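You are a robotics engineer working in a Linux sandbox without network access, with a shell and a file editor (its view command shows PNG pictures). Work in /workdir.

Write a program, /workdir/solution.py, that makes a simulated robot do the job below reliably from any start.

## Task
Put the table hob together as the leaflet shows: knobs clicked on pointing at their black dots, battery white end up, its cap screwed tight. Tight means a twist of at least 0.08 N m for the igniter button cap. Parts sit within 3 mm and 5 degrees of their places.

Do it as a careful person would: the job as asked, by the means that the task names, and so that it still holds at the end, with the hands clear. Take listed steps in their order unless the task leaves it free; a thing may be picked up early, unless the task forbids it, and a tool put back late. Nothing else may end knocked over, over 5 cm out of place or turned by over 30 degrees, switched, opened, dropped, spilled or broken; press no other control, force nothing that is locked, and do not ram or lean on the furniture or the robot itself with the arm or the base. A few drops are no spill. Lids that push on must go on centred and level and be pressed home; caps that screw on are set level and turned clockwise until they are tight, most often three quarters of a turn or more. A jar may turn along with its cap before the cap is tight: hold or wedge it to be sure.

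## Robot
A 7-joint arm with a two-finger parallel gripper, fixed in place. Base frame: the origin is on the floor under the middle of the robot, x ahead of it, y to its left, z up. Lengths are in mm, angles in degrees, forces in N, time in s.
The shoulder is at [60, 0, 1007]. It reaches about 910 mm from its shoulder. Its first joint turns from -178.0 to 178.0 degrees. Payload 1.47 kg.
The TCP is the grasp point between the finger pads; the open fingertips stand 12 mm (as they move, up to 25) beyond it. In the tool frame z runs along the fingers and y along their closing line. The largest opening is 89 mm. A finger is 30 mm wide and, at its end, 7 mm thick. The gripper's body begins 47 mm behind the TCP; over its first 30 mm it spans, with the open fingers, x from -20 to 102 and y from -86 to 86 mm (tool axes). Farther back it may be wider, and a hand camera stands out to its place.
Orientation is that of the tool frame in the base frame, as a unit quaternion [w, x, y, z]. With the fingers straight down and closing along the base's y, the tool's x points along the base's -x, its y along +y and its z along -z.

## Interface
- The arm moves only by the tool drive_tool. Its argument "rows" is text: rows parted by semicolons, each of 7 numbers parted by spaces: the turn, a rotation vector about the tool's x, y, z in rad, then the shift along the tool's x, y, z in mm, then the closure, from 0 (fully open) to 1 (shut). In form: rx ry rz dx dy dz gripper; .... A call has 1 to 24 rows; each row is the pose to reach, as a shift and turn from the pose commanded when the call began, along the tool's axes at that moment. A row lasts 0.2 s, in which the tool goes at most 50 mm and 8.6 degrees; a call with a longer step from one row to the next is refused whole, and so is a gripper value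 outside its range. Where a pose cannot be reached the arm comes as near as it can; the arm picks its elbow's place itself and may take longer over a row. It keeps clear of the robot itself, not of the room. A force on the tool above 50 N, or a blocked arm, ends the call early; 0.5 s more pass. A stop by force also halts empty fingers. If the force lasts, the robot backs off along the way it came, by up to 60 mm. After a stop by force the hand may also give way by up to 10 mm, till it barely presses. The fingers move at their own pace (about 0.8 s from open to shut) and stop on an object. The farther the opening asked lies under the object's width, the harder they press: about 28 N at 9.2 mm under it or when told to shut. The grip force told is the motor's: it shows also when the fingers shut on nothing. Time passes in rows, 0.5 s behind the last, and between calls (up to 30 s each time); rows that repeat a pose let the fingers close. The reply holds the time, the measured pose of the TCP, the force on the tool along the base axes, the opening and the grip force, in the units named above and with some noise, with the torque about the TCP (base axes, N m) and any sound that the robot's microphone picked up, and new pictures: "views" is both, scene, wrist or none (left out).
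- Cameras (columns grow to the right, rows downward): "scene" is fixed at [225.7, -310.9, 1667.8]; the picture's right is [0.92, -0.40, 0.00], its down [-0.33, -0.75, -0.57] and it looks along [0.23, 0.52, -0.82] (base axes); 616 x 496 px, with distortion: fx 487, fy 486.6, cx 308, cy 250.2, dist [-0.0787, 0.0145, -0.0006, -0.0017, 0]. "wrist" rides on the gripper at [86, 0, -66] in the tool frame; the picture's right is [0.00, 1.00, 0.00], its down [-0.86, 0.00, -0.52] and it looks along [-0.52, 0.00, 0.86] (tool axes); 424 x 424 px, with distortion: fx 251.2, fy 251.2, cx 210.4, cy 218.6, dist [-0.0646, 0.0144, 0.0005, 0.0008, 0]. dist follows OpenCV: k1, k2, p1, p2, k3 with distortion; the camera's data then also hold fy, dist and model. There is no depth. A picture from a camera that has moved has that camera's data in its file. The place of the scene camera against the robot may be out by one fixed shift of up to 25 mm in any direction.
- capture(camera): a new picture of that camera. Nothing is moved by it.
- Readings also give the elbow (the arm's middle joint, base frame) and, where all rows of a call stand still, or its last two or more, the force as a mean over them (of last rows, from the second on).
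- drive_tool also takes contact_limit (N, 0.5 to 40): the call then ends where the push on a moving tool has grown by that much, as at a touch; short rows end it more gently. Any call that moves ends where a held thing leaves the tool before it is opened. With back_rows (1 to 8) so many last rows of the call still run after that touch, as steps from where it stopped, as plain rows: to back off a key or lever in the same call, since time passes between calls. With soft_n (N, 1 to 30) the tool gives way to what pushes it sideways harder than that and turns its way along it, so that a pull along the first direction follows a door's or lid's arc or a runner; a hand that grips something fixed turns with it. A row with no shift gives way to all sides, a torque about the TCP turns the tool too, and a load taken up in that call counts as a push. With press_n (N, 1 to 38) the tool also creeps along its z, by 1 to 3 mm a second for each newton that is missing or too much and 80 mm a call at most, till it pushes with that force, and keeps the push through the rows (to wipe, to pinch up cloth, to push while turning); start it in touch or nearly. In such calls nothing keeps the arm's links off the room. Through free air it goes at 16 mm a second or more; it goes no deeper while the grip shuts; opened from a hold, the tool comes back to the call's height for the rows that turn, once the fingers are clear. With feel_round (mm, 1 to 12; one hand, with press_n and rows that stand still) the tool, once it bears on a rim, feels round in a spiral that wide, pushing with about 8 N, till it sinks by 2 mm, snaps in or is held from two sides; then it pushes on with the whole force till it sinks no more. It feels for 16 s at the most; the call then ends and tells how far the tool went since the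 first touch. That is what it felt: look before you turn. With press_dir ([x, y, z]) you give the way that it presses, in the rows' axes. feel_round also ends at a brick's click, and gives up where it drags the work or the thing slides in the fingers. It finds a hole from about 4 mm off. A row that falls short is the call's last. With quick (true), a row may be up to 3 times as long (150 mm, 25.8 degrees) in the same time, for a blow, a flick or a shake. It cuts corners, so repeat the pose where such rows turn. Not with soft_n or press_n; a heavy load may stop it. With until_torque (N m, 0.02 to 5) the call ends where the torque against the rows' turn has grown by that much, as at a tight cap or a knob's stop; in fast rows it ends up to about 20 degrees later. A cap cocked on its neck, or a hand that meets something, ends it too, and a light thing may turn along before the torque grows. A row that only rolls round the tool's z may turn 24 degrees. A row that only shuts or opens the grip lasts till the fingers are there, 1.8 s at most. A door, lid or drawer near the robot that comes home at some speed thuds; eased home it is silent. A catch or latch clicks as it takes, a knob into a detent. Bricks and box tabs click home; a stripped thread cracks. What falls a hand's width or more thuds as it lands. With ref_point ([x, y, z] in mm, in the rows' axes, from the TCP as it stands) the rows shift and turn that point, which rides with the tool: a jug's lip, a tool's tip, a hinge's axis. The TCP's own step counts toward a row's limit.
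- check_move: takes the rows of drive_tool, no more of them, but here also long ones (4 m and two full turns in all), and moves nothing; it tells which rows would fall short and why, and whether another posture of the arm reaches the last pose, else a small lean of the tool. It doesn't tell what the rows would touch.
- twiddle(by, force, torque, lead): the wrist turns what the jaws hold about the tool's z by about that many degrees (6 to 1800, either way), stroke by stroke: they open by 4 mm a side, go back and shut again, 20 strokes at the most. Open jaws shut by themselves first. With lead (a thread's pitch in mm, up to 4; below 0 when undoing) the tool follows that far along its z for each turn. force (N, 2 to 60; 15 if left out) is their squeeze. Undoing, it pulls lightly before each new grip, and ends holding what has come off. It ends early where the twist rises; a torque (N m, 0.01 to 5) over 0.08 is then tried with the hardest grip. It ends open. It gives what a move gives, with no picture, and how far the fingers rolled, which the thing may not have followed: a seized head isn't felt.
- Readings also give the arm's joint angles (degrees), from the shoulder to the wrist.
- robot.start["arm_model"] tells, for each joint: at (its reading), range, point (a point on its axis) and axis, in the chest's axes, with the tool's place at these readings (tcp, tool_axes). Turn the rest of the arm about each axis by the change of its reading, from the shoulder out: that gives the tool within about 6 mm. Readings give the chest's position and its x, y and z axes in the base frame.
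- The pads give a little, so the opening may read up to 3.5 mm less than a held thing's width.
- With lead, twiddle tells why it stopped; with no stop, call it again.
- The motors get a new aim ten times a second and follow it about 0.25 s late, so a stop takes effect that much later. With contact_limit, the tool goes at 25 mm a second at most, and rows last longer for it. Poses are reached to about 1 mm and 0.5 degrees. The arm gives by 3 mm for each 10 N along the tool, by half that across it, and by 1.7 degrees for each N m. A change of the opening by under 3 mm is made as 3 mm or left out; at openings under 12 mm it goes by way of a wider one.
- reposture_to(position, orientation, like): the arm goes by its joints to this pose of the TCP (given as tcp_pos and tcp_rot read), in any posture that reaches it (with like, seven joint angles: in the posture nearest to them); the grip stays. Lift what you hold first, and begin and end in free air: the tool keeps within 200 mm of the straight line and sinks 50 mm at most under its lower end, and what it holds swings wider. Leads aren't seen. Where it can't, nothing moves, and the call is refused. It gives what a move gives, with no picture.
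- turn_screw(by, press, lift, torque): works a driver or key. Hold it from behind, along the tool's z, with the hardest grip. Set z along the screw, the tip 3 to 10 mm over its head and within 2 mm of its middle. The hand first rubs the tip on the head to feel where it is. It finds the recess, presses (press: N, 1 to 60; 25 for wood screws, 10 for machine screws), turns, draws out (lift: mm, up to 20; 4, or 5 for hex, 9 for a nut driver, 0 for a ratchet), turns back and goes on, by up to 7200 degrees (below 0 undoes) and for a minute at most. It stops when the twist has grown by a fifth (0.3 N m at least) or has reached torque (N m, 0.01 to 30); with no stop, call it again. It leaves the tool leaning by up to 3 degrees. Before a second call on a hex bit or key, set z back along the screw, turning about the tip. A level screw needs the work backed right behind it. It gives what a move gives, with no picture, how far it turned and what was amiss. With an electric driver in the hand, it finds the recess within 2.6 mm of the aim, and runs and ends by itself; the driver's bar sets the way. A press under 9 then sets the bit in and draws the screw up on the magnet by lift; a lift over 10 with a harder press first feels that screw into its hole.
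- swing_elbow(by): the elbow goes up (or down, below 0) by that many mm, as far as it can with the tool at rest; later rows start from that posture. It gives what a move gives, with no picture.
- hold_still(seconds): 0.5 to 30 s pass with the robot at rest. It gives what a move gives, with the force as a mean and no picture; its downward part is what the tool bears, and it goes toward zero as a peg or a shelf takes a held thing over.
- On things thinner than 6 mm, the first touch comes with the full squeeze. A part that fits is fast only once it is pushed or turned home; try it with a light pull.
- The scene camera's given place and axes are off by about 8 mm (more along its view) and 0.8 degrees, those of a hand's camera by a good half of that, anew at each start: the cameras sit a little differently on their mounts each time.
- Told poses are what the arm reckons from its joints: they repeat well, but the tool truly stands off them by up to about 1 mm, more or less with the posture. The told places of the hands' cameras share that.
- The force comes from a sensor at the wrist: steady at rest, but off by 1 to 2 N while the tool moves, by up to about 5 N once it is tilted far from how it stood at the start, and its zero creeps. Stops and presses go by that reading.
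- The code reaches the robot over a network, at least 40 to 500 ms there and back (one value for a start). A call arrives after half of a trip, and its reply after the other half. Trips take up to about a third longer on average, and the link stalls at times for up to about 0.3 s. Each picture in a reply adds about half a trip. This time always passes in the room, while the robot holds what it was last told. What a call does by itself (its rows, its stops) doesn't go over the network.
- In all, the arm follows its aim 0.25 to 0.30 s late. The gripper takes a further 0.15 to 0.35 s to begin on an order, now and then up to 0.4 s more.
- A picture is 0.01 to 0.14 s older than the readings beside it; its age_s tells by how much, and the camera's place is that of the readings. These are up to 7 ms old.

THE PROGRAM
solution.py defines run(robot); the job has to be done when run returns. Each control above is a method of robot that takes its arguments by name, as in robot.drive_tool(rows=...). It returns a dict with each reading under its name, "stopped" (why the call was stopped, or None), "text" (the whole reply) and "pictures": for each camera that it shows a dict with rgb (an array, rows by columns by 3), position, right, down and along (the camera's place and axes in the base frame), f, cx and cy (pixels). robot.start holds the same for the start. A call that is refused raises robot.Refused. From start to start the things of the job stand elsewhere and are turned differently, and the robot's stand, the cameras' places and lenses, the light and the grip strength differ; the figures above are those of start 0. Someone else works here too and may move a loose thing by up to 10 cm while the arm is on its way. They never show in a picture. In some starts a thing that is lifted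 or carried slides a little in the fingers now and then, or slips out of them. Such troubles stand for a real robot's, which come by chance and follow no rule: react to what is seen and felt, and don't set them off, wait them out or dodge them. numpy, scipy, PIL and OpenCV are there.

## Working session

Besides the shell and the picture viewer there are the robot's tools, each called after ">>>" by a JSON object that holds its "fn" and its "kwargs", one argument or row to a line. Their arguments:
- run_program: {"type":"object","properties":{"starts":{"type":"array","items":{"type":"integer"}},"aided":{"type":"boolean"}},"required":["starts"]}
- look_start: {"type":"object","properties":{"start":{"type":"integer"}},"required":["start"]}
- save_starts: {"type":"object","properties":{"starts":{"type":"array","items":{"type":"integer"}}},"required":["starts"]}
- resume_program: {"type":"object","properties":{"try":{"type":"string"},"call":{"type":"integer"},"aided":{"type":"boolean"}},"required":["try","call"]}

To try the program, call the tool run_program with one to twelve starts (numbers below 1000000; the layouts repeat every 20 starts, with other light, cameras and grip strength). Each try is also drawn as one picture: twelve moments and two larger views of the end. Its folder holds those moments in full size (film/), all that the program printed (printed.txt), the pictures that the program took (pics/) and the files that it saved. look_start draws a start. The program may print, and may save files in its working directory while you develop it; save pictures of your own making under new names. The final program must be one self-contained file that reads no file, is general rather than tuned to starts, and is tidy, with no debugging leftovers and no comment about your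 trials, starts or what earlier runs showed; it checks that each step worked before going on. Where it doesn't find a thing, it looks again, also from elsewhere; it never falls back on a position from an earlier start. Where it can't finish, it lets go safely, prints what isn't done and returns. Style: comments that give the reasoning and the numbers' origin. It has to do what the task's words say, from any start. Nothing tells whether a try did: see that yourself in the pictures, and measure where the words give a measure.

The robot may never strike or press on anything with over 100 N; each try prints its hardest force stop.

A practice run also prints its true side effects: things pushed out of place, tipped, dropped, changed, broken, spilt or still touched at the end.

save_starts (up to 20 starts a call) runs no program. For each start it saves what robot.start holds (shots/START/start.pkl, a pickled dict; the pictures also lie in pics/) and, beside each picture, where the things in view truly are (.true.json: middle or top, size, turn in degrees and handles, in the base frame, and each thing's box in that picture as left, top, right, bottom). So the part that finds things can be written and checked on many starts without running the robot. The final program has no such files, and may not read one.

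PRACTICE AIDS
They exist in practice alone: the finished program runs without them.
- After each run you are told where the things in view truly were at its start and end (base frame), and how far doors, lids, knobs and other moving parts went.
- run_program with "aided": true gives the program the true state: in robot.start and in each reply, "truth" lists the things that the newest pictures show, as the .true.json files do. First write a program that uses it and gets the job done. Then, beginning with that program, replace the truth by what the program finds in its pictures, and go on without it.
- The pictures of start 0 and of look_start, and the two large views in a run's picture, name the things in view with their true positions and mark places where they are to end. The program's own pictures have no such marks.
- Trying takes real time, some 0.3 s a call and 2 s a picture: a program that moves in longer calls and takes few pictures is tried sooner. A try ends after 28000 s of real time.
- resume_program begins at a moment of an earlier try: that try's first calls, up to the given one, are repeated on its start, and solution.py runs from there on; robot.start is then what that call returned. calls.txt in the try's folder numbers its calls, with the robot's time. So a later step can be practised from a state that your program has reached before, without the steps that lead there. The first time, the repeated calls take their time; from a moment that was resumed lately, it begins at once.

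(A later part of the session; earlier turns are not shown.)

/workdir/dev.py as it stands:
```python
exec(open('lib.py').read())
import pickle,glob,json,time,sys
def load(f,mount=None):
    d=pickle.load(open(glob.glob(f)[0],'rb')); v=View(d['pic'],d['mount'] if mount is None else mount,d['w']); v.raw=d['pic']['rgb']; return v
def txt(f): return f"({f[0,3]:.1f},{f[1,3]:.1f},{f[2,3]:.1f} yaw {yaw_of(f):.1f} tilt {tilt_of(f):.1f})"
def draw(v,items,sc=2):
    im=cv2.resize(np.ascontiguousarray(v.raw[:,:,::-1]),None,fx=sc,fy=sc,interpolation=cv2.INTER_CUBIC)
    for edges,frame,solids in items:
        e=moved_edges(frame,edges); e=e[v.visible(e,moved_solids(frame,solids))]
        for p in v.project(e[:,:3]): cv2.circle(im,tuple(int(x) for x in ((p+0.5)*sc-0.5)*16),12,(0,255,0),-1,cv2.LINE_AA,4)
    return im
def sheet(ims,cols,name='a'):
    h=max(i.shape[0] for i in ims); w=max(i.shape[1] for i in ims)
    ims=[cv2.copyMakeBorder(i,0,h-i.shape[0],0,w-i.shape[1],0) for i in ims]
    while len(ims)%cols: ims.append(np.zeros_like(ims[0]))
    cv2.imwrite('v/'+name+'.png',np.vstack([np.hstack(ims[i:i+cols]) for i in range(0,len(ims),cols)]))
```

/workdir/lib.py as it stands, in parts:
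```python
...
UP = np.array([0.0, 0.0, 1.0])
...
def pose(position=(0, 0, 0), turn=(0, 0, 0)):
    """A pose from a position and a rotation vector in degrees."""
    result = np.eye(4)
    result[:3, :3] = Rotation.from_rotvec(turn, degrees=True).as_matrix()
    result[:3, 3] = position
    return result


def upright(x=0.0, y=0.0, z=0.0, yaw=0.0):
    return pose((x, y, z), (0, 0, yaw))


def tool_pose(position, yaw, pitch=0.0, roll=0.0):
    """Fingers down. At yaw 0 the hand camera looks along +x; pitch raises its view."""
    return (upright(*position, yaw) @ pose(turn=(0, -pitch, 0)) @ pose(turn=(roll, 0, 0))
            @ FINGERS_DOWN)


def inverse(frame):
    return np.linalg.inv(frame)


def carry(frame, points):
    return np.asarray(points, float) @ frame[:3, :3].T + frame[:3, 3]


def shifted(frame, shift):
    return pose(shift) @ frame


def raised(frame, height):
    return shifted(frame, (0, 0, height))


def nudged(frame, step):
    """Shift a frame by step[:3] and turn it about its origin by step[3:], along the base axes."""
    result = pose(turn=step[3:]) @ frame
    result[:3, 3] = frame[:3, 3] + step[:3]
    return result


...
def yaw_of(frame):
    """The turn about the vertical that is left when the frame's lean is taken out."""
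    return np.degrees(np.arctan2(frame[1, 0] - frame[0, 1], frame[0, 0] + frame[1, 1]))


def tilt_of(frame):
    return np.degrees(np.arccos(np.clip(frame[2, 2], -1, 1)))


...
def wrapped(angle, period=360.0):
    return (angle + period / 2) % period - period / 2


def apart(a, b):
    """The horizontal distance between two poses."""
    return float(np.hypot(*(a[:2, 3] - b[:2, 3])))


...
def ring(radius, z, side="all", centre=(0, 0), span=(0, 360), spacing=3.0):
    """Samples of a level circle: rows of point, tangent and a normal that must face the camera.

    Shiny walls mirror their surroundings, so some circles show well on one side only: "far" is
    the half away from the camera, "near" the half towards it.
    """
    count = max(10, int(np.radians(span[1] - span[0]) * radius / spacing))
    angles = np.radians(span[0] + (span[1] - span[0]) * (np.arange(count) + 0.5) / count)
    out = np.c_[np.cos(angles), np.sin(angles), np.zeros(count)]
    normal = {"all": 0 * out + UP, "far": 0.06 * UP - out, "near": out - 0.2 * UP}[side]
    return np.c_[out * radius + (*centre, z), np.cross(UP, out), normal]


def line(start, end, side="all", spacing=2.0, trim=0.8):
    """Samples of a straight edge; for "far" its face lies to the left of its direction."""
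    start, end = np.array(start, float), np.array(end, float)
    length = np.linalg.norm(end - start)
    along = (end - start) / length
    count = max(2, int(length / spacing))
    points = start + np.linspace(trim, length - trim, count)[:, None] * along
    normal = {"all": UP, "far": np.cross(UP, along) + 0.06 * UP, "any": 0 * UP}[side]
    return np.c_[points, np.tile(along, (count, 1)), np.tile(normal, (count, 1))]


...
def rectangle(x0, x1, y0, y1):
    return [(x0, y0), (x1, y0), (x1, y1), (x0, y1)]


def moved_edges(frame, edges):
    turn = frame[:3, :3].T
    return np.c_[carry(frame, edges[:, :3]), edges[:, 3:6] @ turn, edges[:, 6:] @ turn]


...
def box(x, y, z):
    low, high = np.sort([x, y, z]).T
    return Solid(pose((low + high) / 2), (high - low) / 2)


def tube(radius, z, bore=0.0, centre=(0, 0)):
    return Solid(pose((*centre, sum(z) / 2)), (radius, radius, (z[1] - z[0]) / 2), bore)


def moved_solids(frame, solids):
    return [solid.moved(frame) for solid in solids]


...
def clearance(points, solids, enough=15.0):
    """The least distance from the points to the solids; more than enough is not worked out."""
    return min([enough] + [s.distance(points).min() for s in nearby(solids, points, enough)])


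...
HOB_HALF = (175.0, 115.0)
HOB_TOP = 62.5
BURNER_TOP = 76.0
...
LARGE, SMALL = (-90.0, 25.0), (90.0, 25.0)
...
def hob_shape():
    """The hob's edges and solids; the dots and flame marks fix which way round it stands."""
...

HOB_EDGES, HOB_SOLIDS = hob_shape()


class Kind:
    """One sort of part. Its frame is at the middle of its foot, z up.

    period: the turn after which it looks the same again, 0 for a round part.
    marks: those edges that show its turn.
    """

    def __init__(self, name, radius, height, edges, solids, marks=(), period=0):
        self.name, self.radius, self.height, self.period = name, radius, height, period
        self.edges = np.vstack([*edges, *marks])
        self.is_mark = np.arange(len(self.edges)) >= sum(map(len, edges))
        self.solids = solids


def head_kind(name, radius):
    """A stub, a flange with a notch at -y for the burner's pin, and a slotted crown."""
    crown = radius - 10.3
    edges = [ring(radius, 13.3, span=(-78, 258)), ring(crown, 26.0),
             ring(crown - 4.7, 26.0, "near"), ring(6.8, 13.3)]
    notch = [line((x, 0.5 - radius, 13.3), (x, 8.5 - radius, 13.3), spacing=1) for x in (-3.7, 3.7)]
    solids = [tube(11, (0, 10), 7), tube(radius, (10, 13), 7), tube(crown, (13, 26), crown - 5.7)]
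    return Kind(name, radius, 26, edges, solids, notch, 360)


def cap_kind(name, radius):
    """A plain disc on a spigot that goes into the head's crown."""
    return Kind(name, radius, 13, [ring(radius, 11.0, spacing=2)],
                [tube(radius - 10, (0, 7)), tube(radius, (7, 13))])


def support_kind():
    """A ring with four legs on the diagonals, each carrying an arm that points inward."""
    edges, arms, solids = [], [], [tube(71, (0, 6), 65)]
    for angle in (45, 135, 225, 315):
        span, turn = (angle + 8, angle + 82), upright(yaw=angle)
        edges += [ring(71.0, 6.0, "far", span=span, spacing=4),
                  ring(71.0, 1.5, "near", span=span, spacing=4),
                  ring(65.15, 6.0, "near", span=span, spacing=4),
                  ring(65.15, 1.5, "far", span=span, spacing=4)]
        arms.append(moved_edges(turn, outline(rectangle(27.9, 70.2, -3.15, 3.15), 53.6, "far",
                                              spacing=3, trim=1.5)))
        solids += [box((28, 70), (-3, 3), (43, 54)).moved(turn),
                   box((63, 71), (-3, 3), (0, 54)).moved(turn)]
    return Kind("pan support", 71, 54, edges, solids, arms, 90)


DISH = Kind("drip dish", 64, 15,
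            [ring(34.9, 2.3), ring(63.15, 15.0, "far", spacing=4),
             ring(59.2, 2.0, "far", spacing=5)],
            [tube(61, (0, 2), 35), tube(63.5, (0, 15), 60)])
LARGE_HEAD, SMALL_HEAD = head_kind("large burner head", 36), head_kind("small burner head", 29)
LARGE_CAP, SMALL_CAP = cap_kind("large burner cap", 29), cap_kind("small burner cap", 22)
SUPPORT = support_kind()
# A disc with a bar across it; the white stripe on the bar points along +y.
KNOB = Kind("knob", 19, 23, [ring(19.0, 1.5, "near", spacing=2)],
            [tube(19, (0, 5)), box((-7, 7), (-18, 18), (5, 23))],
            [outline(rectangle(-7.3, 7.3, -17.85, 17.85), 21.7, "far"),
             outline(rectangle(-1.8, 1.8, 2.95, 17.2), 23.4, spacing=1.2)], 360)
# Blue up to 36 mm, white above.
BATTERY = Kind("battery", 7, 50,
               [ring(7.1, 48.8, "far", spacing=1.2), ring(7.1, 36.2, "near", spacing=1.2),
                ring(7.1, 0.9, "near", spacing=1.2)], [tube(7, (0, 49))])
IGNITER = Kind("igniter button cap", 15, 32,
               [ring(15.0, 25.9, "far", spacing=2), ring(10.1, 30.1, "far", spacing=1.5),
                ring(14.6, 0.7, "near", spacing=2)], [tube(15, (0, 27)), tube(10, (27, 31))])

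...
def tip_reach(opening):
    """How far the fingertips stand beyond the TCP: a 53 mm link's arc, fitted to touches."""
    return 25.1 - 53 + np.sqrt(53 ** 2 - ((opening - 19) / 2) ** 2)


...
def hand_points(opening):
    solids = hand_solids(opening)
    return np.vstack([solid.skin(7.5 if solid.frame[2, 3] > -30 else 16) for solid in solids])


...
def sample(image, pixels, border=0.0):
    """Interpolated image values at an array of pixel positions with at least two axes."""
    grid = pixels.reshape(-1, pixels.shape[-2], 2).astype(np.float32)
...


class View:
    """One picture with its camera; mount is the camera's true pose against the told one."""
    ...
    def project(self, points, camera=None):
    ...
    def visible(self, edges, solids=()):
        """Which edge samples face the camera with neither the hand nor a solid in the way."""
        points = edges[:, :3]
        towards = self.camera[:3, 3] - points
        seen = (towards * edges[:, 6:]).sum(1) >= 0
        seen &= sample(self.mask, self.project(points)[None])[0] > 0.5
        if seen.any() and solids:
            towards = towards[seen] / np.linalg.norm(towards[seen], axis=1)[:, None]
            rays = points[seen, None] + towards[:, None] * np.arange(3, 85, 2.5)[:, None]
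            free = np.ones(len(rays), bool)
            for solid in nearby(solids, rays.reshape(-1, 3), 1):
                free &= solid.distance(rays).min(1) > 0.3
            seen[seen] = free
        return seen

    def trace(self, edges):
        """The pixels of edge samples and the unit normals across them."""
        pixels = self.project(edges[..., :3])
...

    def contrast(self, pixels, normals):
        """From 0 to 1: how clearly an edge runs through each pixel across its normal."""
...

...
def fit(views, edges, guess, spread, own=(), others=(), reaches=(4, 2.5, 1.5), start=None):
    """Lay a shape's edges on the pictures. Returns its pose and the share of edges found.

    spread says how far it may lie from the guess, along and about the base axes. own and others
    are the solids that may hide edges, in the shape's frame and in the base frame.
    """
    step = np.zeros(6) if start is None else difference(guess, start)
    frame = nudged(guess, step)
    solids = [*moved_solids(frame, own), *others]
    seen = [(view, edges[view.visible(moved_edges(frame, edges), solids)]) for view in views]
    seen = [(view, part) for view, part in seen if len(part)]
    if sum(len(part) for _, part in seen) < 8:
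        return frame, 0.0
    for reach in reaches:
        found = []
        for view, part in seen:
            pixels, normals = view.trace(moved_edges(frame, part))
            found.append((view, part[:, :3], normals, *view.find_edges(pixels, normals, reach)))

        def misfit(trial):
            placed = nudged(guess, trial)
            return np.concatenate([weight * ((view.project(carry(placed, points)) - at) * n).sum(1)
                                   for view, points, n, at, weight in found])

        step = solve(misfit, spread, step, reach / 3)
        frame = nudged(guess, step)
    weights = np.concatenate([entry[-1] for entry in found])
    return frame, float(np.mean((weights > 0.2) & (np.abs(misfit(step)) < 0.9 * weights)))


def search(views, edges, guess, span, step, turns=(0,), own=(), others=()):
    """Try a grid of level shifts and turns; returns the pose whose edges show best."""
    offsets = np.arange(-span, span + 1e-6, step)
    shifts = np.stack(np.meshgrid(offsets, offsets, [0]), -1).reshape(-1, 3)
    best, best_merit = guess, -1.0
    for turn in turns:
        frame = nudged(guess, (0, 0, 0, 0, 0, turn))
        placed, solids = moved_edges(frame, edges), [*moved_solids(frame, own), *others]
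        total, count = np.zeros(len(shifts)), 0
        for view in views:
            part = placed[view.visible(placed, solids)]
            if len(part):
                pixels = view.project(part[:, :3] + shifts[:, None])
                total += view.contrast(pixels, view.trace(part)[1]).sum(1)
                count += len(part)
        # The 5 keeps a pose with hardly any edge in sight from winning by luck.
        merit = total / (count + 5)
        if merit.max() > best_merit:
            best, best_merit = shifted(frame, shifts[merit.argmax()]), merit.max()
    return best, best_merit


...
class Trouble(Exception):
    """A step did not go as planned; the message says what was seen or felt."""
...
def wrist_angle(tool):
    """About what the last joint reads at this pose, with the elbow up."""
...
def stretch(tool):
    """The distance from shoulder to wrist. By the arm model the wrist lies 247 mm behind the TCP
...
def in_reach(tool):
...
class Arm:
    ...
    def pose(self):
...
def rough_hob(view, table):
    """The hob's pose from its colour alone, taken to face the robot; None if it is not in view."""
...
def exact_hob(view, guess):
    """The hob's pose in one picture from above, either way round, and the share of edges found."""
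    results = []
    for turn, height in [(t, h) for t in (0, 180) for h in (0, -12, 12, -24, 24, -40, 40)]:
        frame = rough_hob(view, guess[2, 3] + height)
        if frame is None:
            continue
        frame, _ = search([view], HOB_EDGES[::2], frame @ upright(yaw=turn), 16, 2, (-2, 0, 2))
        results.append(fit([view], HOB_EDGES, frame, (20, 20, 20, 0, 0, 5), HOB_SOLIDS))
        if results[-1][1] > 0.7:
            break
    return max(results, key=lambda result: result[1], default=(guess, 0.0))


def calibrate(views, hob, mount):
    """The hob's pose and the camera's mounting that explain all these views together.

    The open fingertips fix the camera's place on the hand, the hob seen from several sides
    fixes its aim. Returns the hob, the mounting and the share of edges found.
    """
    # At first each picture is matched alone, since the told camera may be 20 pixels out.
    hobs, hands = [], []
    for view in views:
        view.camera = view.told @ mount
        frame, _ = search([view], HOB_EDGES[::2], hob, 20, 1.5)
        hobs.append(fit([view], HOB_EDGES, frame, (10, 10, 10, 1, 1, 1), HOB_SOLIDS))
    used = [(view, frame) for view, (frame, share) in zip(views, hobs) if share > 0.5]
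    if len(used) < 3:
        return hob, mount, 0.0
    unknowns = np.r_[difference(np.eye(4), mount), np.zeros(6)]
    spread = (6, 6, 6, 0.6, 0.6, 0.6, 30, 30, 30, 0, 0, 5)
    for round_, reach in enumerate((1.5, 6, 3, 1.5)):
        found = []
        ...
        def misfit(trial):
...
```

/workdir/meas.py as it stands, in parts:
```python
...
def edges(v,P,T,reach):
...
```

```bash
cd /workdir; cat > t13.py <<'EOF'
exec(open('dev.py').read())
def survey(run):
    if glob.glob(run+'/survey.pkl'):
        pics=pickle.load(open(run+'/survey.pkl','rb'))
    else: pics=[pickle.load(open(f,'rb'))['pic'] for f in sorted(glob.glob(run+'/*_survey.pkl'))]
    views=[View(p,np.eye(4),88.8) for p in pics]
    for v,p in zip(views,pics): v.raw=p['rgb']
    hob,_=exact_hob(views[0],rough_hob(views[0],740)); hob,m,s=calibrate(views,hob,np.eye(4))
    return views,hob
ims=[]
for run in ('runs/009_start0','runs/009_start16','runs/010_start4','runs/011_start1'):
    views,hob=survey(run); v=views[0]
    tops=np.vstack([ring(20,BURNER_TOP,centre=c,span=(-50,230))[:,:3] for c in (LARGE,SMALL)])
    grey=np.median(sample(v.rgb,v.project(carry(hob,tops))[None])[0],0); print(run,grey)
    for v in (views[-2],) if 'start0' not in run and '16' not in run else (views[4],):
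        c=v.rgb*(grey.mean()/grey); r,g,b=np.moveaxis(c,-1,0)
        warm=(r-b)/(r+b+10); red=(r-g)/(r+g+10); lum=c.mean(2)
        wood=(warm>0.2)&(red<0.3); print(np.percentile(warm[wood],[5,50,95]),np.percentile(red[wood],[5,50,95]),np.percentile(lum[wood],[5,50,95]))
        ims+=[v.raw[:,:,::-1],cv2.applyColorMap(np.clip((warm+0.2)/0.7*255,0,255).astype(np.uint8),cv2.COLORMAP_JET),cv2.applyColorMap(np.clip(lum/np.median(lum[wood])/1.4*255,0,255).astype(np.uint8),cv2.COLORMAP_JET)]
sheet([cv2.resize(np.ascontiguousarray(i),None,fx=.7,fy=.7) for i in ims],6)
EOF
python t13.py
```

```text
runs/009_start0 [141.01062  132.22649  117.039246]
[0.20259563 0.22992105 0.26498393] [0.08350643 0.09594643 0.11094116] [ 69.74008827 138.09875488 162.71108017]
runs/009_start16 [126.69341  123.45408  119.276855]
[0.20673975 0.22969091 0.26653999] [0.08855775 0.09771073 0.11299427] [ 66.64861221 117.84191895 134.54225159]
runs/010_start4 [146.12823 139.94939 134.9263 ]
[0.20648938 0.23598088 0.29972324] [0.08679627 0.09723759 0.12509109] [ 50.47310333 123.20918655 139.00189667]
runs/011_start1 [114.82501  122.954124 122.23724 ]
[0.20724381 0.2314001  0.26242169] [0.09325383 0.10279576 0.11799279] [ 76.99841461 149.96022034 174.36208191]
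```

View /workdir/v/a.png

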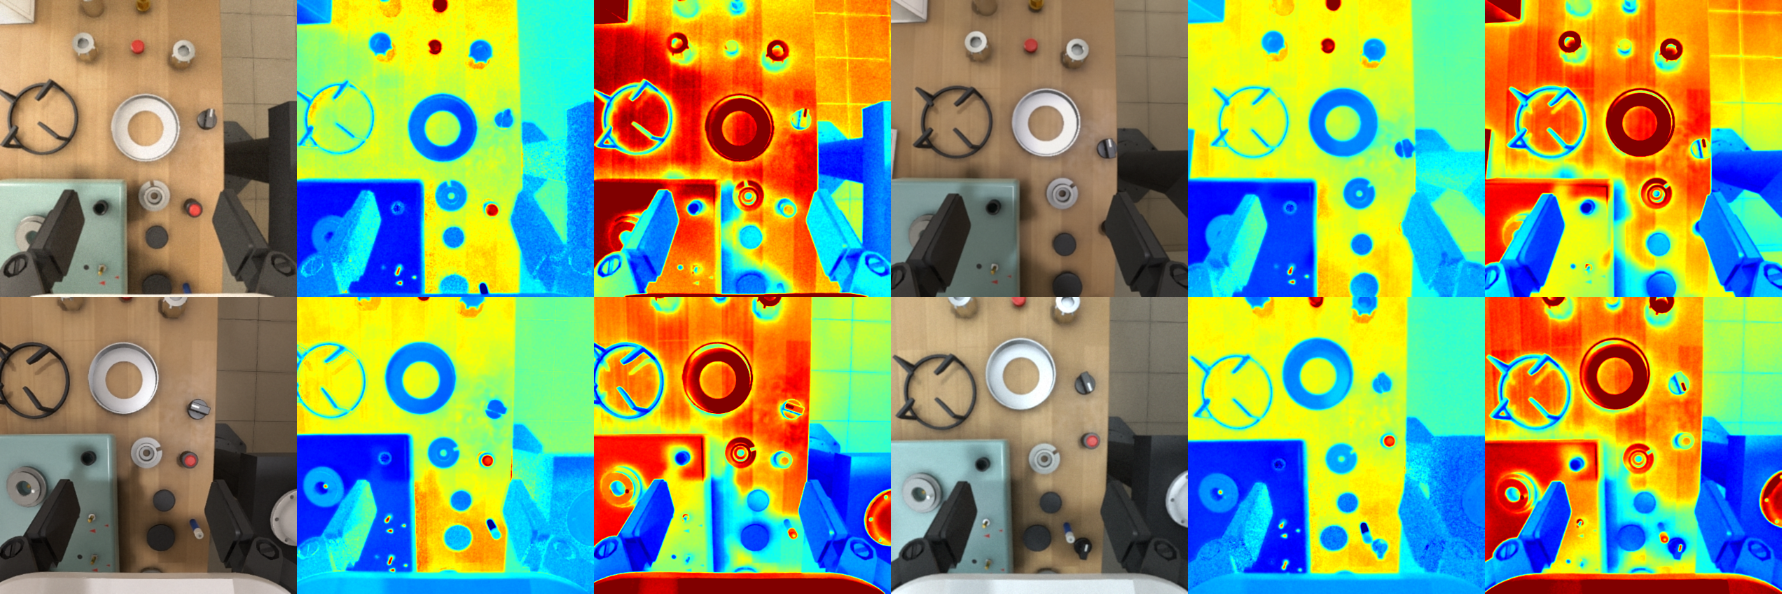

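```bash
cd /workdir; python - <<'EOF'
s=open('src/a_geo.py').read()
s=s.replace('''    """Samples of a level circle: rows of point, tangent and a normal that must face the camera.

    Shiny walls mirror their surroundings, so some circles show well on one side only: "far" is
    the half away from the camera, "near" the half towards it.
    """''','''    """Samples of a level circle: rows of point, tangent, normal and limit. A sample shows where
    the cosine between its normal and the way to the camera lies between 0 and its limit.

    Shiny walls mirror their surroundings, so some circles show well on one side only: "far" is
    the half away from the camera, "near" the half towards it.
    """''')
s=s.replace("return np.c_[out * radius + (*centre, z), np.cross(UP, out), normal]","""return np.c_[out * radius + (*centre, z), np.cross(UP, out), normal, np.full(count, np.inf)]


def flanks(radius, low, high):
    \"\"\"Lines along a cylinder, 10 degrees apart, of which only those on its outline show.\"\"\"
    out = ring(1, 0, spacing=np.radians(10))[:, :3]
    limit = np.full(len(out), np.sin(np.radians(10)))
    return np.vstack([np.c_[out * radius + z * UP, 0 * out + UP, out, limit]
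                      for z in np.arange(low, high, 2.5)])""")
s=s.replace("return np.c_[points, np.tile(along, (count, 1)), np.tile(normal, (count, 1))]","return np.c_[points, np.tile([*along, *normal, np.inf], (count, 1))]")
s=s.replace("return np.c_[carry(frame, edges[:, :3]), edges[:, 3:6] @ turn, edges[:, 6:] @ turn]","return np.c_[carry(frame, edges[:, :3]), edges[:, 3:6] @ turn, edges[:, 6:9] @ turn, edges[:, 9]]")
open('src/a_geo.py','w').write(s)
s=open('src/c_view.py').read()
s=s.replace("""        seen = (towards * edges[:, 6:]).sum(1) >= 0
""","""        towards /= np.linalg.norm(towards, axis=1)[:, None]
        facing = (towards * edges[:, 6:9]).sum(1)
        seen = (facing >= 0) & (facing < edges[:, 9])
""")
s=s.replace("""            towards = towards[seen] / np.linalg.norm(towards[seen], axis=1)[:, None]
            rays = points[seen, None] + towards[:, None] * np.arange(3, 85, 2.5)[:, None]""","""            rays = points[seen, None] + towards[seen, None] * np.arange(3, 85, 2.5)[:, None]""")
s=s.replace("solid.distance(rays).min(1) > 0.3","solid.distance(rays).min(1) > 0.2")
open('src/c_view.py','w').write(s)
s=open('src/b_model.py').read()
s=s.replace('''    marks: those edges that show its turn.
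    """

    def __init__(self, name, radius, height, edges, solids, marks=(), period=0):
        self.name, self.radius, self.height, self.period = name, radius, height, period''','''    marks: those edges that show its turn.
    paint: the colour of a portion that is not grey or black, and that portion.
    """

    def __init__(self, name, radius, height, edges, solids, marks=(), period=0, paint=None):
        self.name, self.radius, self.height, self.period = name, radius, height, period
        self.paint = paint''')
s=s.replace("HOB_EDGES, HOB_SOLIDS = hob_shape()\n","HOB_EDGES, HOB_SOLIDS = hob_shape()\nPLAIN, RED, BLUE = range(3)\n")
s=s.replace("""ring(7.1, 0.9, "near", spacing=1.2)], [tube(7, (0, 49))])""","""ring(7.1, 0.9, "near", spacing=1.2), flanks(7.1, 3, 47)],
               [tube(6.9, (0, 49))], paint=(BLUE, tube(7, (0, 33))))""")
s=s.replace("""ring(14.6, 0.7, "near", spacing=2)], [tube(15, (0, 27)), tube(10, (27, 31))])""","""ring(14.6, 0.7, "near", spacing=2), flanks(15.0, 3, 25)],
               [tube(14.8, (0, 27)), tube(10, (27, 31))], paint=(RED, tube(10, (28, 34))))""")
open('src/b_model.py','w').write(s)
EOF
cat > src/f_parts.py <<'EOF'

# ---------------------------------------------------------------------------------------------
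# Finding the loose parts
# ---------------------------------------------------------------------------------------------

def grey_gain(view, hob):
    """Channel gains that take out the colour cast; the bare burners serve as a grey card."""
    tops = np.vstack([ring(20, BURNER_TOP, centre=centre, span=(-50, 230))[:, :3]
                      for centre in (LARGE, SMALL)])
    grey = np.median(sample(view.rgb, view.project(carry(hob, tops))[None])[0], axis=0)
    return (grey.mean() / grey).astype(np.float32)


def colours(view, gain):
    """How far each pixel is PLAIN (grey, black or white), RED or BLUE. Wood and enamel are none."""
    red, green, blue = np.moveaxis(view.rgb * gain, -1, 0)
    # Balanced wood has a warmth of 0.23 and a redness of 0.1, the enamel -0.1 and -0.13.
    warmth, redness = (red - blue) / (red + blue + 10), (red - green) / (red + green + 10)
    is_red, is_blue = np.interp(redness, (0.2, 0.3), (0, 1)), np.interp(-warmth, (0.2, 0.3), (0, 1))
    plain = np.interp(warmth, (0.09, 0.17), (1, 0)) * np.interp(redness, (-0.07, -0.04), (0, 1))
    return np.dstack([plain * (1 - is_blue), is_red, is_blue]).astype(np.float32)


class Atlas:
    """A grid of points above a floor, in the hob's frame, with the share of pictures that show
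    each colour there. A point inside a part has the part's colour from every side."""

    CELL = 3.0
    LEVELS = np.arange(1.5, 54, 5.0)

    def __init__(self, views, gain, hob, floor, x_range, y_range):
        self.hob, self.floor = hob, floor
        self.points = self.grid(np.arange(*x_range, self.CELL), np.arange(*y_range, self.CELL))
        self.points += floor * UP
        total, self.count = 0, 0
        top = carry(hob, [(*corner, HOB_TOP) for corner in
                          rectangle(-HOB_HALF[0], HOB_HALF[0], -HOB_HALF[1], HOB_HALF[1])])
        top = np.vstack([line(a, b, spacing=20)[:, :3] for a, b in zip(top, np.roll(top, 1, 0))])
        for view in views:
            mask = view.mask.copy()
            if floor < HOB_TOP:
                cv2.fillPoly(mask, [np.clip(view.project(top), -5000, 5000).astype(np.int32)], 0)
            pixels = view.project(carry(hob, self.points))
            seen = sample(mask, pixels)
            total += sample(colours(view, gain), pixels) * seen[..., None]
            self.count += seen
        self.shares = total / np.maximum(self.count, 1)[..., None]
        self.filled = np.minimum(self.shares.sum(-1), 1)

    def grid(self, xs, ys):
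        return np.stack(np.meshgrid(self.LEVELS, ys, xs, indexing="ij")[::-1], -1)

    def average(self, values, stencil):
        """The mean of the values under a stencil, for each place of the stencil on the floor."""
        return sum(cv2.filter2D(level, -1, cut.astype(np.float32) / stencil.sum())
                   for level, cut in zip(values, stencil) if cut.any())

    def likely_places(self, kind, rest, count):
        """Where a part in this resting pose would be filled and have bare ground around it:
        a list of merit and pose in the base frame."""
        cells = int((max(kind.radius, kind.height / 2) + 12) / self.CELL)
        offsets = np.arange(-cells, cells + 1) * self.CELL
        points = carry(inverse(rest), self.grid(offsets, offsets))
        distance = np.min([solid.distance(points) for solid in kind.solids], axis=0)
        inside = distance < 0
        around = (distance > 5) & (distance < 10) & inside.any((1, 2))[:, None, None]
        body = self.filled if kind.paint else np.ascontiguousarray(self.shares[..., PLAIN])
        merit = self.average(body, inside) - self.average(self.filled, around)
        if kind.paint:
            colour, portion = kind.paint
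            merit += self.average(np.ascontiguousarray(self.shares[..., colour]),
                                  portion.distance(points) < 0) - 0.7
        peaks = np.argwhere((merit == ndimage.maximum_filter(merit, 7)) & (merit > 0.1))
        peaks = sorted(peaks, key=lambda peak: -merit[tuple(peak)])[:count]
        return [(merit[row, column],
                 self.hob @ pose((*self.points[0, row, column, :2], self.floor)) @ rest)
                for row, column in peaks]


def best_views(views, kind, frame, count):
    """The pictures that show the most of a part, and largest."""
    def worth(view):
        seen = sample(view.mask, view.project(carry(frame, kind.edges[::3, :3]))[None]).mean()
        return seen / np.linalg.norm(view.camera[:3, 3] - frame[:3, 3])
    return sorted(views, key=worth, reverse=True)[:count]


def match_resting(views, kind, guess, span, others=(), swing=180):
    """A resting part's pose and the share of its edges found. It may lie span mm and swing
    degrees from the guess, but keeps its height and its lean."""
    lying = 30 < tilt_of(guess) < 150
    if lying:
        frame, _ = search(views, kind.edges, guess, span, 1.5, range(-12, 13, 4), kind.solids, others)
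    else:
        frame, _ = search(views, kind.edges[~kind.is_mark], guess, span, 1, (0,), kind.solids, others)
    if kind.period and not lying:
        swing = min(swing, kind.period / 2)
        frame, _ = search(views, kind.edges[kind.is_mark], frame, 1, 1,
                          np.arange(-swing, swing, 4), kind.solids, others)
    spread = (3, 3, 0, 0, 0, 5 if kind.period or lying else 0)
    return fit(views, kind.edges, frame, spread, kind.solids, others, (3, 2, 1.5))

EOF
cat src/[a-w]_*.py > lib.py
cat >> dev.py <<'EOF'
def survey(run):
    if glob.glob(run+'/survey.pkl'):
        pics=pickle.load(open(run+'/survey.pkl','rb'))
    else: pics=[pickle.load(open(f,'rb'))['pic'] for f in sorted(glob.glob(run+'/*_survey.pkl'))]
    views=[View(p,np.eye(4),88.8) for p in pics]
    for v,p in zip(views,pics): v.raw=p['rgb']
    hob,_=exact_hob(views[0],rough_hob(views[0],740)); hob,m,s=calibrate(views,hob,np.eye(4))
    return views,hob
NAMES={'drip dish':DISH,'large burner head':LARGE_HEAD,'small burner head':SMALL_HEAD,'large burner cap':LARGE_CAP,'small burner cap':SMALL_CAP,'pan support':SUPPORT,'hob knob':KNOB,'battery':BATTERY,'igniter button cap':IGNITER}
def truth(s):
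    d=json.load(open(glob.glob(f'shots/{s%20}/pics/*scene.true.json')[0])); d=d if isinstance(d,list) else d['things']
    return [(NAMES.get(t['name'],t['name']),upright(*t['centre'][:2],740,t['yaw'])) for t in d]
EOF
cat > t14.py <<'EOF'
exec(open('dev.py').read())
ims=[]
for run in sys.argv[1:]:
    views,hob=survey(run); T=truth(int(run.split('start')[1])); t0=time.time()
    gain=grey_gain(views[0],hob); at=Atlas(views,gain,hob,0,(-480,540),(-380,210)); print(run,'atlas',round(time.time()-t0,1))
    ims.append((np.dstack([at.shares[2,...,0]+at.shares[2,...,2],at.shares[2,...,0]*0.8+0.2*(at.count[2]<1.5),at.shares[2,...,0]+at.shares[2,...,1]])[::-1].clip(0,1)*255).astype(np.uint8))
    hs=moved_solids(hob,HOB_SOLIDS[:1])
    for kind in NAMES.values():
        out=[]
        for m,f in at.likely_places(kind,np.eye(4),4):
            g,s=match_resting(best_views(views,kind,f,3),kind,f,4,hs)
            k,tf=min(T,key=lambda t:apart(t[1],g))
            tag=(f"OK{apart(tf,g):.1f}"+(f"/{wrapped(yaw_of(tf)-yaw_of(g),kind.period):.0f}" if kind.period else '')) if k is kind and apart(tf,g)<5 else (getattr(k,'name',k)[:1]+getattr(k,'name',k)[-4:] if apart(tf,g)<25 else '-')
            out.append(f"{m:.2f},{s:.2f} {tag}")
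        print('  ',kind.name[:14].ljust(14),' | '.join(out))
    print(round(time.time()-t0,1))
sheet([cv2.resize(i,None,fx=2,fy=2) for i in ims],2)
EOF
python t14.py runs/009_start0 runs/009_start16 runs/010_start4 runs/011_start1
```

```text
runs/009_start0 atlas 0.6
   drip dish      0.51,0.97 OK1.7 | 0.48,0.85 OK3.3 | 0.28,0.42 - | 0.15,0.29 -
   large burner h 0.54,0.92 OK2.3/1 | 0.53,0.25 shead | 0.51,0.22 l cap | 0.37,0.27 -
   small burner h 0.63,0.29 l cap | 0.59,0.33 - | 0.58,0.95 OK1.9/-0 | 0.56,0.19 s cap
   large burner c 0.78,0.73 OK2.8 | 0.74,0.19 s cap | 0.70,0.20 - | 0.69,0.22 -
   small burner c 0.77,0.79 OK1.7 | 0.71,0.60 - | 0.70,0.49 kknob | 0.68,0.54 -
   pan support    0.26,0.97 OK1.7/0 | 0.17,0.95 OK3.1/1 | 0.16,0.19 - | 0.13,0.12 -
   knob           0.71,0.21 s cap | 0.71,0.93 OK2.4/2 | 0.68,0.96 OK2.7/-1 | 0.66,0.33 -
   battery        0.40,0.91 OK2.0
   igniter button 0.91,0.94 OK1.4 | 0.64,0.28 -
3.9
runs/009_start16 atlas 0.5
   drip dish      0.54,0.90 OK0.6 | 0.47,0.99 OK1.3 | 0.29,0.12 - | 0.16,0.38 -
   large burner h 0.56,0.96 OK1.3/1 | 0.55,0.34 shead | 0.53,0.24 l cap | 0.38,0.25 -
   small burner h 0.62,0.35 l cap | 0.58,0.36 - | 0.57,0.96 OK1.9/-0 | 0.55,0.16 s cap
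   large burner c 0.78,0.85 OK1.3 | 0.75,0.25 s cap | 0.68,0.34 - | 0.68,0.24 -
   small burner c 0.74,0.79 OK1.4 | 0.70,0.60 - | 0.68,0.51 kknob | 0.66,0.59 -
   pan support    0.53,0.98 OK1.4/-0 | 0.22,0.98 OK0.8/-0 | 0.15,0.15 - | 0.15,0.10 -
   knob           0.78,0.90 OK0.9/0 | 0.66,0.38 - | 0.65,0.30 s cap | 0.59,0.36 -
   battery        0.45,0.97 OK1.2
   igniter button 0.70,0.26 - | 0.61,0.91 OK1.2 | 0.12,0.46 kknob
3.5
runs/010_start4 atlas 0.7
   drip dish      0.55,0.91 OK1.3 | 0.48,0.99 OK0.2 | 0.22,0.00 - | 0.18,0.10 -
   large burner h 0.56,0.99 OK0.7/-0 | 0.54,0.40 shead | 0.52,0.27 l cap | 0.38,0.13 -
   small burner h 0.61,0.44 l cap | 0.58,0.40 tknob | 0.57,0.97 OK0.3/0 | 0.56,0.29 s cap
   large burner c 0.77,0.36 tknob | 0.75,0.94 OK0.7 | 0.74,0.28 s cap | 0.65,0.36 -
   small burner c 0.76,0.92 tknob | 0.73,0.90 OK0.9 | 0.71,0.66 kknob | 0.68,0.56 -
   pan support    0.21,0.98 OK0.4/0 | 0.18,0.98 OK1.1/-0 | 0.15,0.10 - | 0.15,0.12 -
   knob           0.78,0.56 tknob | 0.74,0.99 OK0.5/-0 | 0.68,0.22 s cap | 0.65,0.94 OK0.4/0
   battery        0.29,0.87 OK0.1
   igniter button 0.84,0.96 OK0.3 | 0.80,0.39 r cap | 0.14,0.51 kknob
3.8
runs/011_start1 atlas 0.8
   drip dish      0.56,0.90 OK0.3 | 0.53,0.99 OK0.5 | 0.19,0.00 - | 0.16,1.00 -
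   large burner h 0.56,0.34 shead | 0.55,0.98 OK0.3/1 | 0.51,0.31 l cap | 0.40,0.16 -
   small burner h 0.63,0.40 l cap | 0.61,0.95 OK0.9/-1 | 0.58,0.34 - | 0.56,0.24 s cap
   large burner c 0.75,0.25 s cap | 0.74,0.92 OK0.6 | 0.73,0.26 - | 0.69,0.92 shead
   small burner c 0.78,0.87 OK0.5 | 0.72,0.50 kknob | 0.70,0.74 - | 0.69,0.57 tknob
   pan support    0.52,0.97 OK0.8/-0 | 0.23,0.97 OK0.6/0 | 0.15,0.15 - | 0.15,0.11 -
   knob           0.74,0.93 OK0.3/0 | 0.74,0.93 OK0.6/-0 | 0.73,0.24 s cap | 0.73,0.32 -
   battery        0.29,0.62 OK0.7
   igniter button 0.89,0.93 OK0.7 | 0.76,0.36 - | 0.12,0.44 kknob
4.3
```

View /workdir/v/a.png

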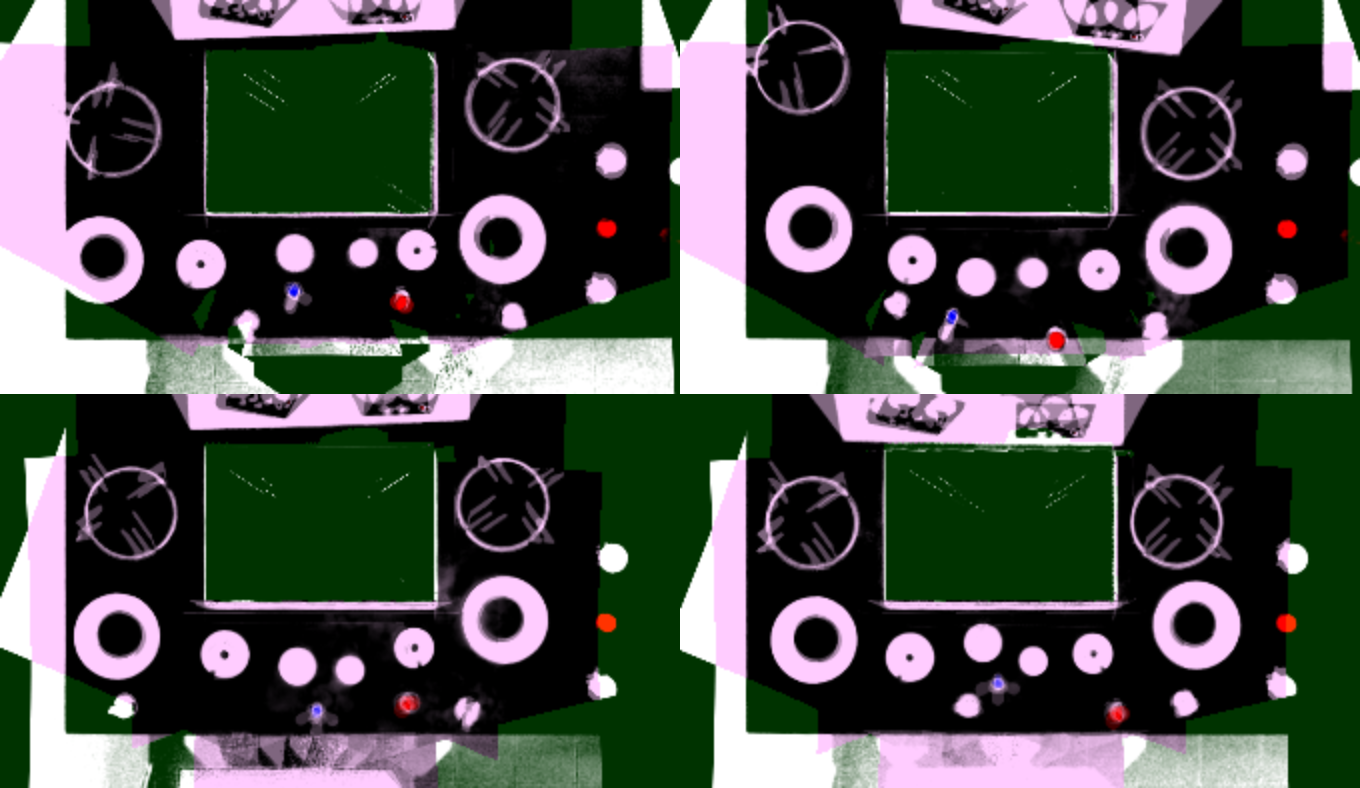

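```bash
cd /workdir; python - <<'EOF'
s=open('src/c_view.py').read()
i=s.index('def search(')
s=s[:i]+'''def level_shifts(span, step):
    offsets = np.arange(-span, span + 1e-6, step)
    return np.stack(np.meshgrid(offsets, offsets, [0]), -1).reshape(-1, 3)


def turned(frame, turns):
    return [nudged(frame, (0, 0, 0, 0, 0, turn)) for turn in turns]


def search(views, edges, frames, shifts, own=(), others=()):
    """Try each of the poses with each of the shifts; returns the one whose edges show best."""
    best, best_merit = frames[0], 0.0
    for frame in frames:
        placed, solids = moved_edges(frame, edges), [*moved_solids(frame, own), *others]
        total, count = np.zeros(len(shifts)), 0
        for view in views:
            part = placed[view.visible(placed, solids)]
            if len(part):
                pixels = view.project(part[:, :3] + shifts[:, None])
                total += view.contrast(pixels, view.trace(part)[1]).sum(1)
                count += len(part)
        # The 5 keeps a pose with hardly any edge in sight from winning by luck.
        merit = total / (count + 5)
        if merit.max() > best_merit:
            best, best_merit = shifted(frame, shifts[merit.argmax()]), merit.max()
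    return best

'''
s=s.replace("return frame, float(np.mean((weights > 0.2) & (np.abs(misfit(step)) < 0.9 * weights)))","""hits = (weights > 0.2) & (np.abs(misfit(step)) < 0.9 * weights)
    return frame, hits.sum() / max(len(hits), 20)""")
open('src/c_view.py','w').write(s)

s=open('src/e_hob.py').read()
s=s.replace("frame, _ = search([view], HOB_EDGES[::2], frame @ upright(yaw=turn), 16, 2, (-2, 0, 2))","""frames = turned(frame, (turn - 2, turn, turn + 2))
        frame = search([view], HOB_EDGES[::2], frames, level_shifts(16, 2))""")
s=s.replace("frame, _ = search([view], HOB_EDGES[::2], hob, 20, 1.5)","frame = search([view], HOB_EDGES[::2], [hob], level_shifts(20, 1.5))")
open('src/e_hob.py','w').write(s)

s=open('src/b_model.py').read()
s=s.replace("PLAIN, RED, BLUE = range(3)","PLAIN, DARK, RED, BLUE = range(4)")
s=s.replace("""    paint: the colour of a portion that is not grey or black, and that portion.
""","""    colour: that of the whole part or, with painted, of that solid alone.
""")
s=s.replace("""    def __init__(self, name, radius, height, edges, solids, marks=(), period=0, paint=None):
        self.name, self.radius, self.height, self.period = name, radius, height, period
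        self.paint = paint""","""    def __init__(self, name, radius, height, colour, edges, solids, marks=(), period=0,
                 painted=None):
        self.name, self.radius, self.height, self.period = name, radius, height, period
        self.colour, self.painted = colour, painted""")
s=s.replace("Kind(name, radius, 26, edges","Kind(name, radius, 26, PLAIN, edges").replace("Kind(name, radius, 13, [","Kind(name, radius, 13, DARK, [").replace('"pan support", 71, 54, edges','"pan support", 71, 54, DARK, edges').replace('"drip dish", 64, 15,','"drip dish", 64, 15, PLAIN,').replace('"knob", 19, 23, [','"knob", 19, 23, DARK, [').replace('"battery", 7, 50,','"battery", 7, 50, BLUE,').replace('"igniter button cap", 15, 32,','"igniter button cap", 15, 32, RED,').replace("paint=(BLUE, tube(7, (0, 33)))","painted=tube(7, (0, 33))").replace("paint=(RED, tube(10, (28, 34)))","painted=tube(10, (28, 34))")
s=s.replace("[tube(19, (0, 5)), box((-7, 7), (-18, 18), (5, 23))]","[tube(18.8, (0, 7)), box((-7, 7), (-17.6, 17.6), (7, 22))]")
open('src/b_model.py','w').write(s)

s=open('src/f_parts.py').read()
s=s.replace('''"""How far each pixel is PLAIN (grey, black or white), RED or BLUE. Wood and enamel are none."""''','''"""How far each pixel is PLAIN (without colour), DARK (plain as well), RED or BLUE. Wood and
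    enamel, the grounds that parts lie on, are none of these."""''')
s=s.replace("""    return np.dstack([plain * (1 - is_blue), is_red, is_blue]).astype(np.float32)
""","""    # Black parts reach 0.6 of the ground's brightness where they gleam; bare metal is brighter.
    light = (red + green + blue) / np.percentile((red + green + blue)[plain < 0.5], 60)
    plain *= 1 - is_blue
    dark = plain * np.interp(light, (0.6, 0.9), (1, 0))
    return np.dstack([plain, dark, is_red, is_blue]).astype(np.float32)
""")
s=s.replace("self.filled = np.minimum(self.shares.sum(-1), 1)","self.filled = np.minimum(self.shares[[PLAIN, RED, BLUE]].sum(0), 1)")
s=s.replace("self.shares = total / np.maximum(self.count, 1)[..., None]","self.shares = np.moveaxis(total, -1, 0).copy() / np.maximum(self.count, 1)")
i=s.index("        body = self.filled if kind.paint"); j=s.index("        peaks = np.argwhere")
s=s[:i]+"""        coloured = inside if kind.painted is None else kind.painted.distance(points) < 0
        merit = (self.average(self.filled, inside) + self.average(self.shares[kind.colour], coloured)
                 ) / 2 - self.average(self.filled, around)
"""+s[j:]
i=s.index("    lying = 30 <")
s=s[:i]+'''    lying, hiding = 30 < tilt_of(guess) < 150, (kind.solids, others)
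    if lying:
        frames = turned(guess, range(-12, 13, 4))
        frame = search(views, kind.edges, frames, level_shifts(span, 1.5), *hiding)
    else:
        frame = search(views, kind.edges[~kind.is_mark], [guess], level_shifts(span, 1), *hiding)
    if kind.period and not lying:
        swing = min(swing, kind.period / 2)
        frames = turned(frame, np.arange(-swing, swing, 4))
        frame = search(views, kind.edges[kind.is_mark], frames, level_shifts(1, 1), *hiding)
    spread = (3, 3, 0, 0, 0, 5 if kind.period or lying else 0)
    return fit(views, kind.edges, frame, spread, *hiding, (3, 2, 1.5))


def match_held(view, kind, grip, others):
    """The tool's pose on a held part, which may have slid or swung between the pads since grip
    was measured, and the share of its edges found."""
    tool, hiding = view.tool, (kind.solids, others)
    guess, turn = tool @ inverse(grip), 2 if kind.period else 0
    kept = fit([view], kind.edges, guess, (1.5, 1.5, 1, 1.5, 1.5, turn), *hiding, (4, 2.5, 1.5))
    pads = tool @ pose((0, 0, 18))
    frames = [pads @ pose(turn=(0, swing, 0)) @ inverse(pads) @ guess
              for swing in (0, -4, 4, -8, 8, -13, 13, -19, 19)]
    slides = np.stack(np.meshgrid(np.arange(-9, 9.1, 1), [-1, 0, 1], np.arange(-6, 16, 1)), -1)
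    frame = search([view], kind.edges, frames, slides.reshape(-1, 3) @ tool[:3, :3].T, *hiding)
    slid = fit([view], kind.edges, frame, (3, 3, 3, 3, 3, turn), *hiding, (4, 2.5, 1.5))
    # A free fit always finds a few edges more; it counts only where it is clearly better.
    frame, share = slid if slid[1] > kept[1] + 0.06 else kept
    return inverse(frame) @ tool, share

'''
open('src/f_parts.py','w').write(s)
EOF
cat > src/g_plan.py <<'EOF'

# ---------------------------------------------------------------------------------------------
# Choosing how to take hold of a part
# ---------------------------------------------------------------------------------------------

class Hold:
    """Where the fingertips close on a part, in its frame.

    width: what lies between the pads. opening: how wide they come and go. yaws: the ways that
    the hand may face on the part. leans: the pitches to try where an upright hand will not do.
    """

    def __init__(self, tips, width, opening, yaws=(0,), leans=(8, 16), roll=0.0):
        self.tips, self.width, self.opening = np.array(tips, float), width, opening
        self.yaws, self.leans, self.roll = yaws, leans, roll

    def grips(self, lean):
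        """Tool poses in the part's frame. A pitched finger's lower corner keeps the tips' level."""
        tips = self.tips + UP * 15 * np.sin(np.radians(lean))
        return [tool_pose(tips, yaw, pitch, self.roll * np.cos(np.radians(yaw)))
                @ pose((0, 0, -tip_reach(self.width)))
                for yaw in self.yaws for pitch in {lean, -lean}]


# Heads are taken by the crown, with the fingers at least 55 degrees away from the pin's notch.
BESIDE_NOTCH = tuple(side + turn for side in (90, 270) for turn in (0, -17, 17, -35, 35))
HOLDS = {
    # The rim flares by 9.3 degrees; with the pads set along it the dish hangs level.
    DISH: Hold((0, 60.3, 4.5), 4, 18, (0, 180), roll=-9.3),
    LARGE_HEAD: Hold((0, 0, 14.5), 51.4, 66, BESIDE_NOTCH),
    SMALL_HEAD: Hold((0, 0, 14.5), 37.4, 52, BESIDE_NOTCH),
    LARGE_CAP: Hold((0, 0, 2.5), 58, 70),
    SMALL_CAP: Hold((0, 0, 2.5), 44, 56),
    # An arm is taken by its flat sides, with the leg in the grip too against swinging.
    SUPPORT: Hold((39, 39, 30), 6, 24, (45, 225), (10, 20, 30, 38)),
    # The bar's flats set the knob's turn exactly.
    KNOB: Hold((0, 0, 9.5), 14.6, 30, (90, 270)),
    # The well takes the lower 35 mm of the battery.
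    BATTERY: Hold((0, 0, 37.5), 14, 32),
    IGNITER: Hold((0, 0, 10), 30, 44),
}


def symmetries(kind):
    """The turns that leave a part as it was."""
    return [upright(yaw=yaw) for yaw in range(0, 360, kind.period or 15)]


def rating(tool, points, solids):
    """How good a tool pose is: mm of room for the hand on its way down, less small charges for
    a wrist near its end or an arm near full stretch. None if it is out of reach or has no room."""
    if not (in_reach(tool) and in_reach(raised(tool, 90))):
        return None
    placed = carry(tool, points)
    fingers = placed[points[:, 2] > -15]
    room = clearance(np.vstack([placed, fingers + 20 * UP]), solids, 10)
    charges = 3 * (wrist_angle(tool) / 160) ** 4 + max(0, stretch(tool) - 590) / 15
    return room - charges if room > 0.5 else None


def plan_carry(kind, source, target, solids):
    """The best way to carry a part: its pose at the source, the tool's pose on it and its pose at
    the target. Both poses may come back turned by one of the part's symmetries."""
    hold, plans = HOLDS[kind], []
    points = hand_points(hold.opening)
    for lean in (0, *hold.leans):
        for grip in hold.grips(lean):
            ends = []
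            for place in (source, target):
                rated = [(rating(place @ turn @ grip, points, solids), place @ turn)
                         for turn in symmetries(kind)]
                ends.append(max((entry for entry in rated if entry[0] is not None),
                                key=lambda entry: entry[0], default=None))
            if all(ends):
                rooms = [room for room, _ in ends]
                plans.append((min(rooms) + 0.1 * max(rooms) - lean / 4, ends[0][1], grip, ends[1][1]))
        if any(plan[0] > 3 - lean / 4 for plan in plans):
            break
    if not plans:
        raise Trouble("the hand cannot get at it")
    return max(plans, key=lambda plan: plan[0])[1:]

EOF
cat src/[a-w]_*.py > lib.py; python - <<'EOF'
exec(open('/workdir/lib.py').read())
for g in HOLDS[DISH].grips(0): print(g[:3,2].round(2), g[:3,3].round(1))
EOF
sed -i 's/at.shares\[2,...,\([0-9]\)\]/at.shares[\1,2]/g; s/np.eye(4),4)/np.eye(4),5)/' t14.py; python t14.py runs/010_start4 runs/011_start1
```

```text
[ 0.   -0.16 -0.99] [ 0.  64.3 28.7]
[-0.   -0.16 -0.99] [ 0.  64.3 28.7]
runs/010_start4 atlas 0.8
   drip dish      0.55,0.91 OK1.3 | 0.48,0.99 OK0.2 | 0.22,0.00 - | 0.18,0.10 - | 0.18,0.23 -
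   large burner h 0.56,0.99 OK0.7/-0 | 0.54,0.40 shead | 0.52,0.27 l cap | 0.38,0.13 - | 0.34,0.26 -
   small burner h 0.61,0.44 l cap | 0.58,0.40 tknob | 0.57,0.97 OK0.3/0 | 0.56,0.29 s cap | 0.49,0.41 -
   large burner c 0.73,0.94 OK0.7 | 0.72,0.30 s cap | 0.56,0.31 kknob | 0.45,0.23 kknob | 0.42,0.12 -
   small burner c 0.70,0.90 OK0.9 | 0.69,0.66 kknob | 0.48,0.50 kknob | 0.44,0.29 l cap | 0.42,0.15 -
   pan support    0.20,0.98 OK0.4/0 | 0.18,0.98 OK1.1/-0 | 0.11,0.08 - | 0.11,0.12 -
   knob           0.74,0.99 OK0.5/-0 | 0.69,0.22 s cap | 0.53,0.94 OK0.4/0 | 0.44,0.21 l cap | 0.43,0.27 -
   battery        0.36,0.87 OK0.1 | 0.10,0.38 -
   igniter button 0.73,0.96 OK0.3 | 0.70,0.39 r cap | 0.36,0.51 kknob | 0.21,0.26 btery | 0.18,0.50 kknob
5.0
runs/011_start1 atlas 0.6
   drip dish      0.56,0.90 OK0.3 | 0.53,0.99 OK0.5 | 0.19,0.00 - | 0.16,0.40 - | 0.15,0.00 -
   large burner h 0.56,0.34 shead | 0.55,0.98 OK0.3/1 | 0.51,0.31 l cap | 0.40,0.16 - | 0.32,0.27 -
   small burner h 0.63,0.40 l cap | 0.61,0.95 OK0.9/-1 | 0.58,0.34 - | 0.56,0.24 s cap | 0.52,0.30 tknob
   large burner c 0.75,0.25 s cap | 0.74,0.92 OK0.6 | 0.58,0.24 kknob | 0.56,0.23 kknob | 0.39,0.92 shead
   small burner c 0.77,0.87 OK0.5 | 0.67,0.50 kknob | 0.66,0.36 kknob | 0.42,0.26 l cap | 0.37,0.21 -
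   pan support    0.52,0.97 OK0.8/-0 | 0.22,0.97 OK0.6/0
   knob           0.76,0.24 s cap | 0.74,0.93 OK0.3/0 | 0.69,0.93 OK0.6/-0 | 0.45,0.12 l cap | 0.43,0.18 l cap
   battery        0.37,0.62 OK0.7 | 0.11,0.50 -
   igniter button 0.76,0.93 OK0.7 | 0.68,0.36 - | 0.35,0.44 kknob | 0.31,0.40 kknob | 0.22,0.16 btery
4.6
```

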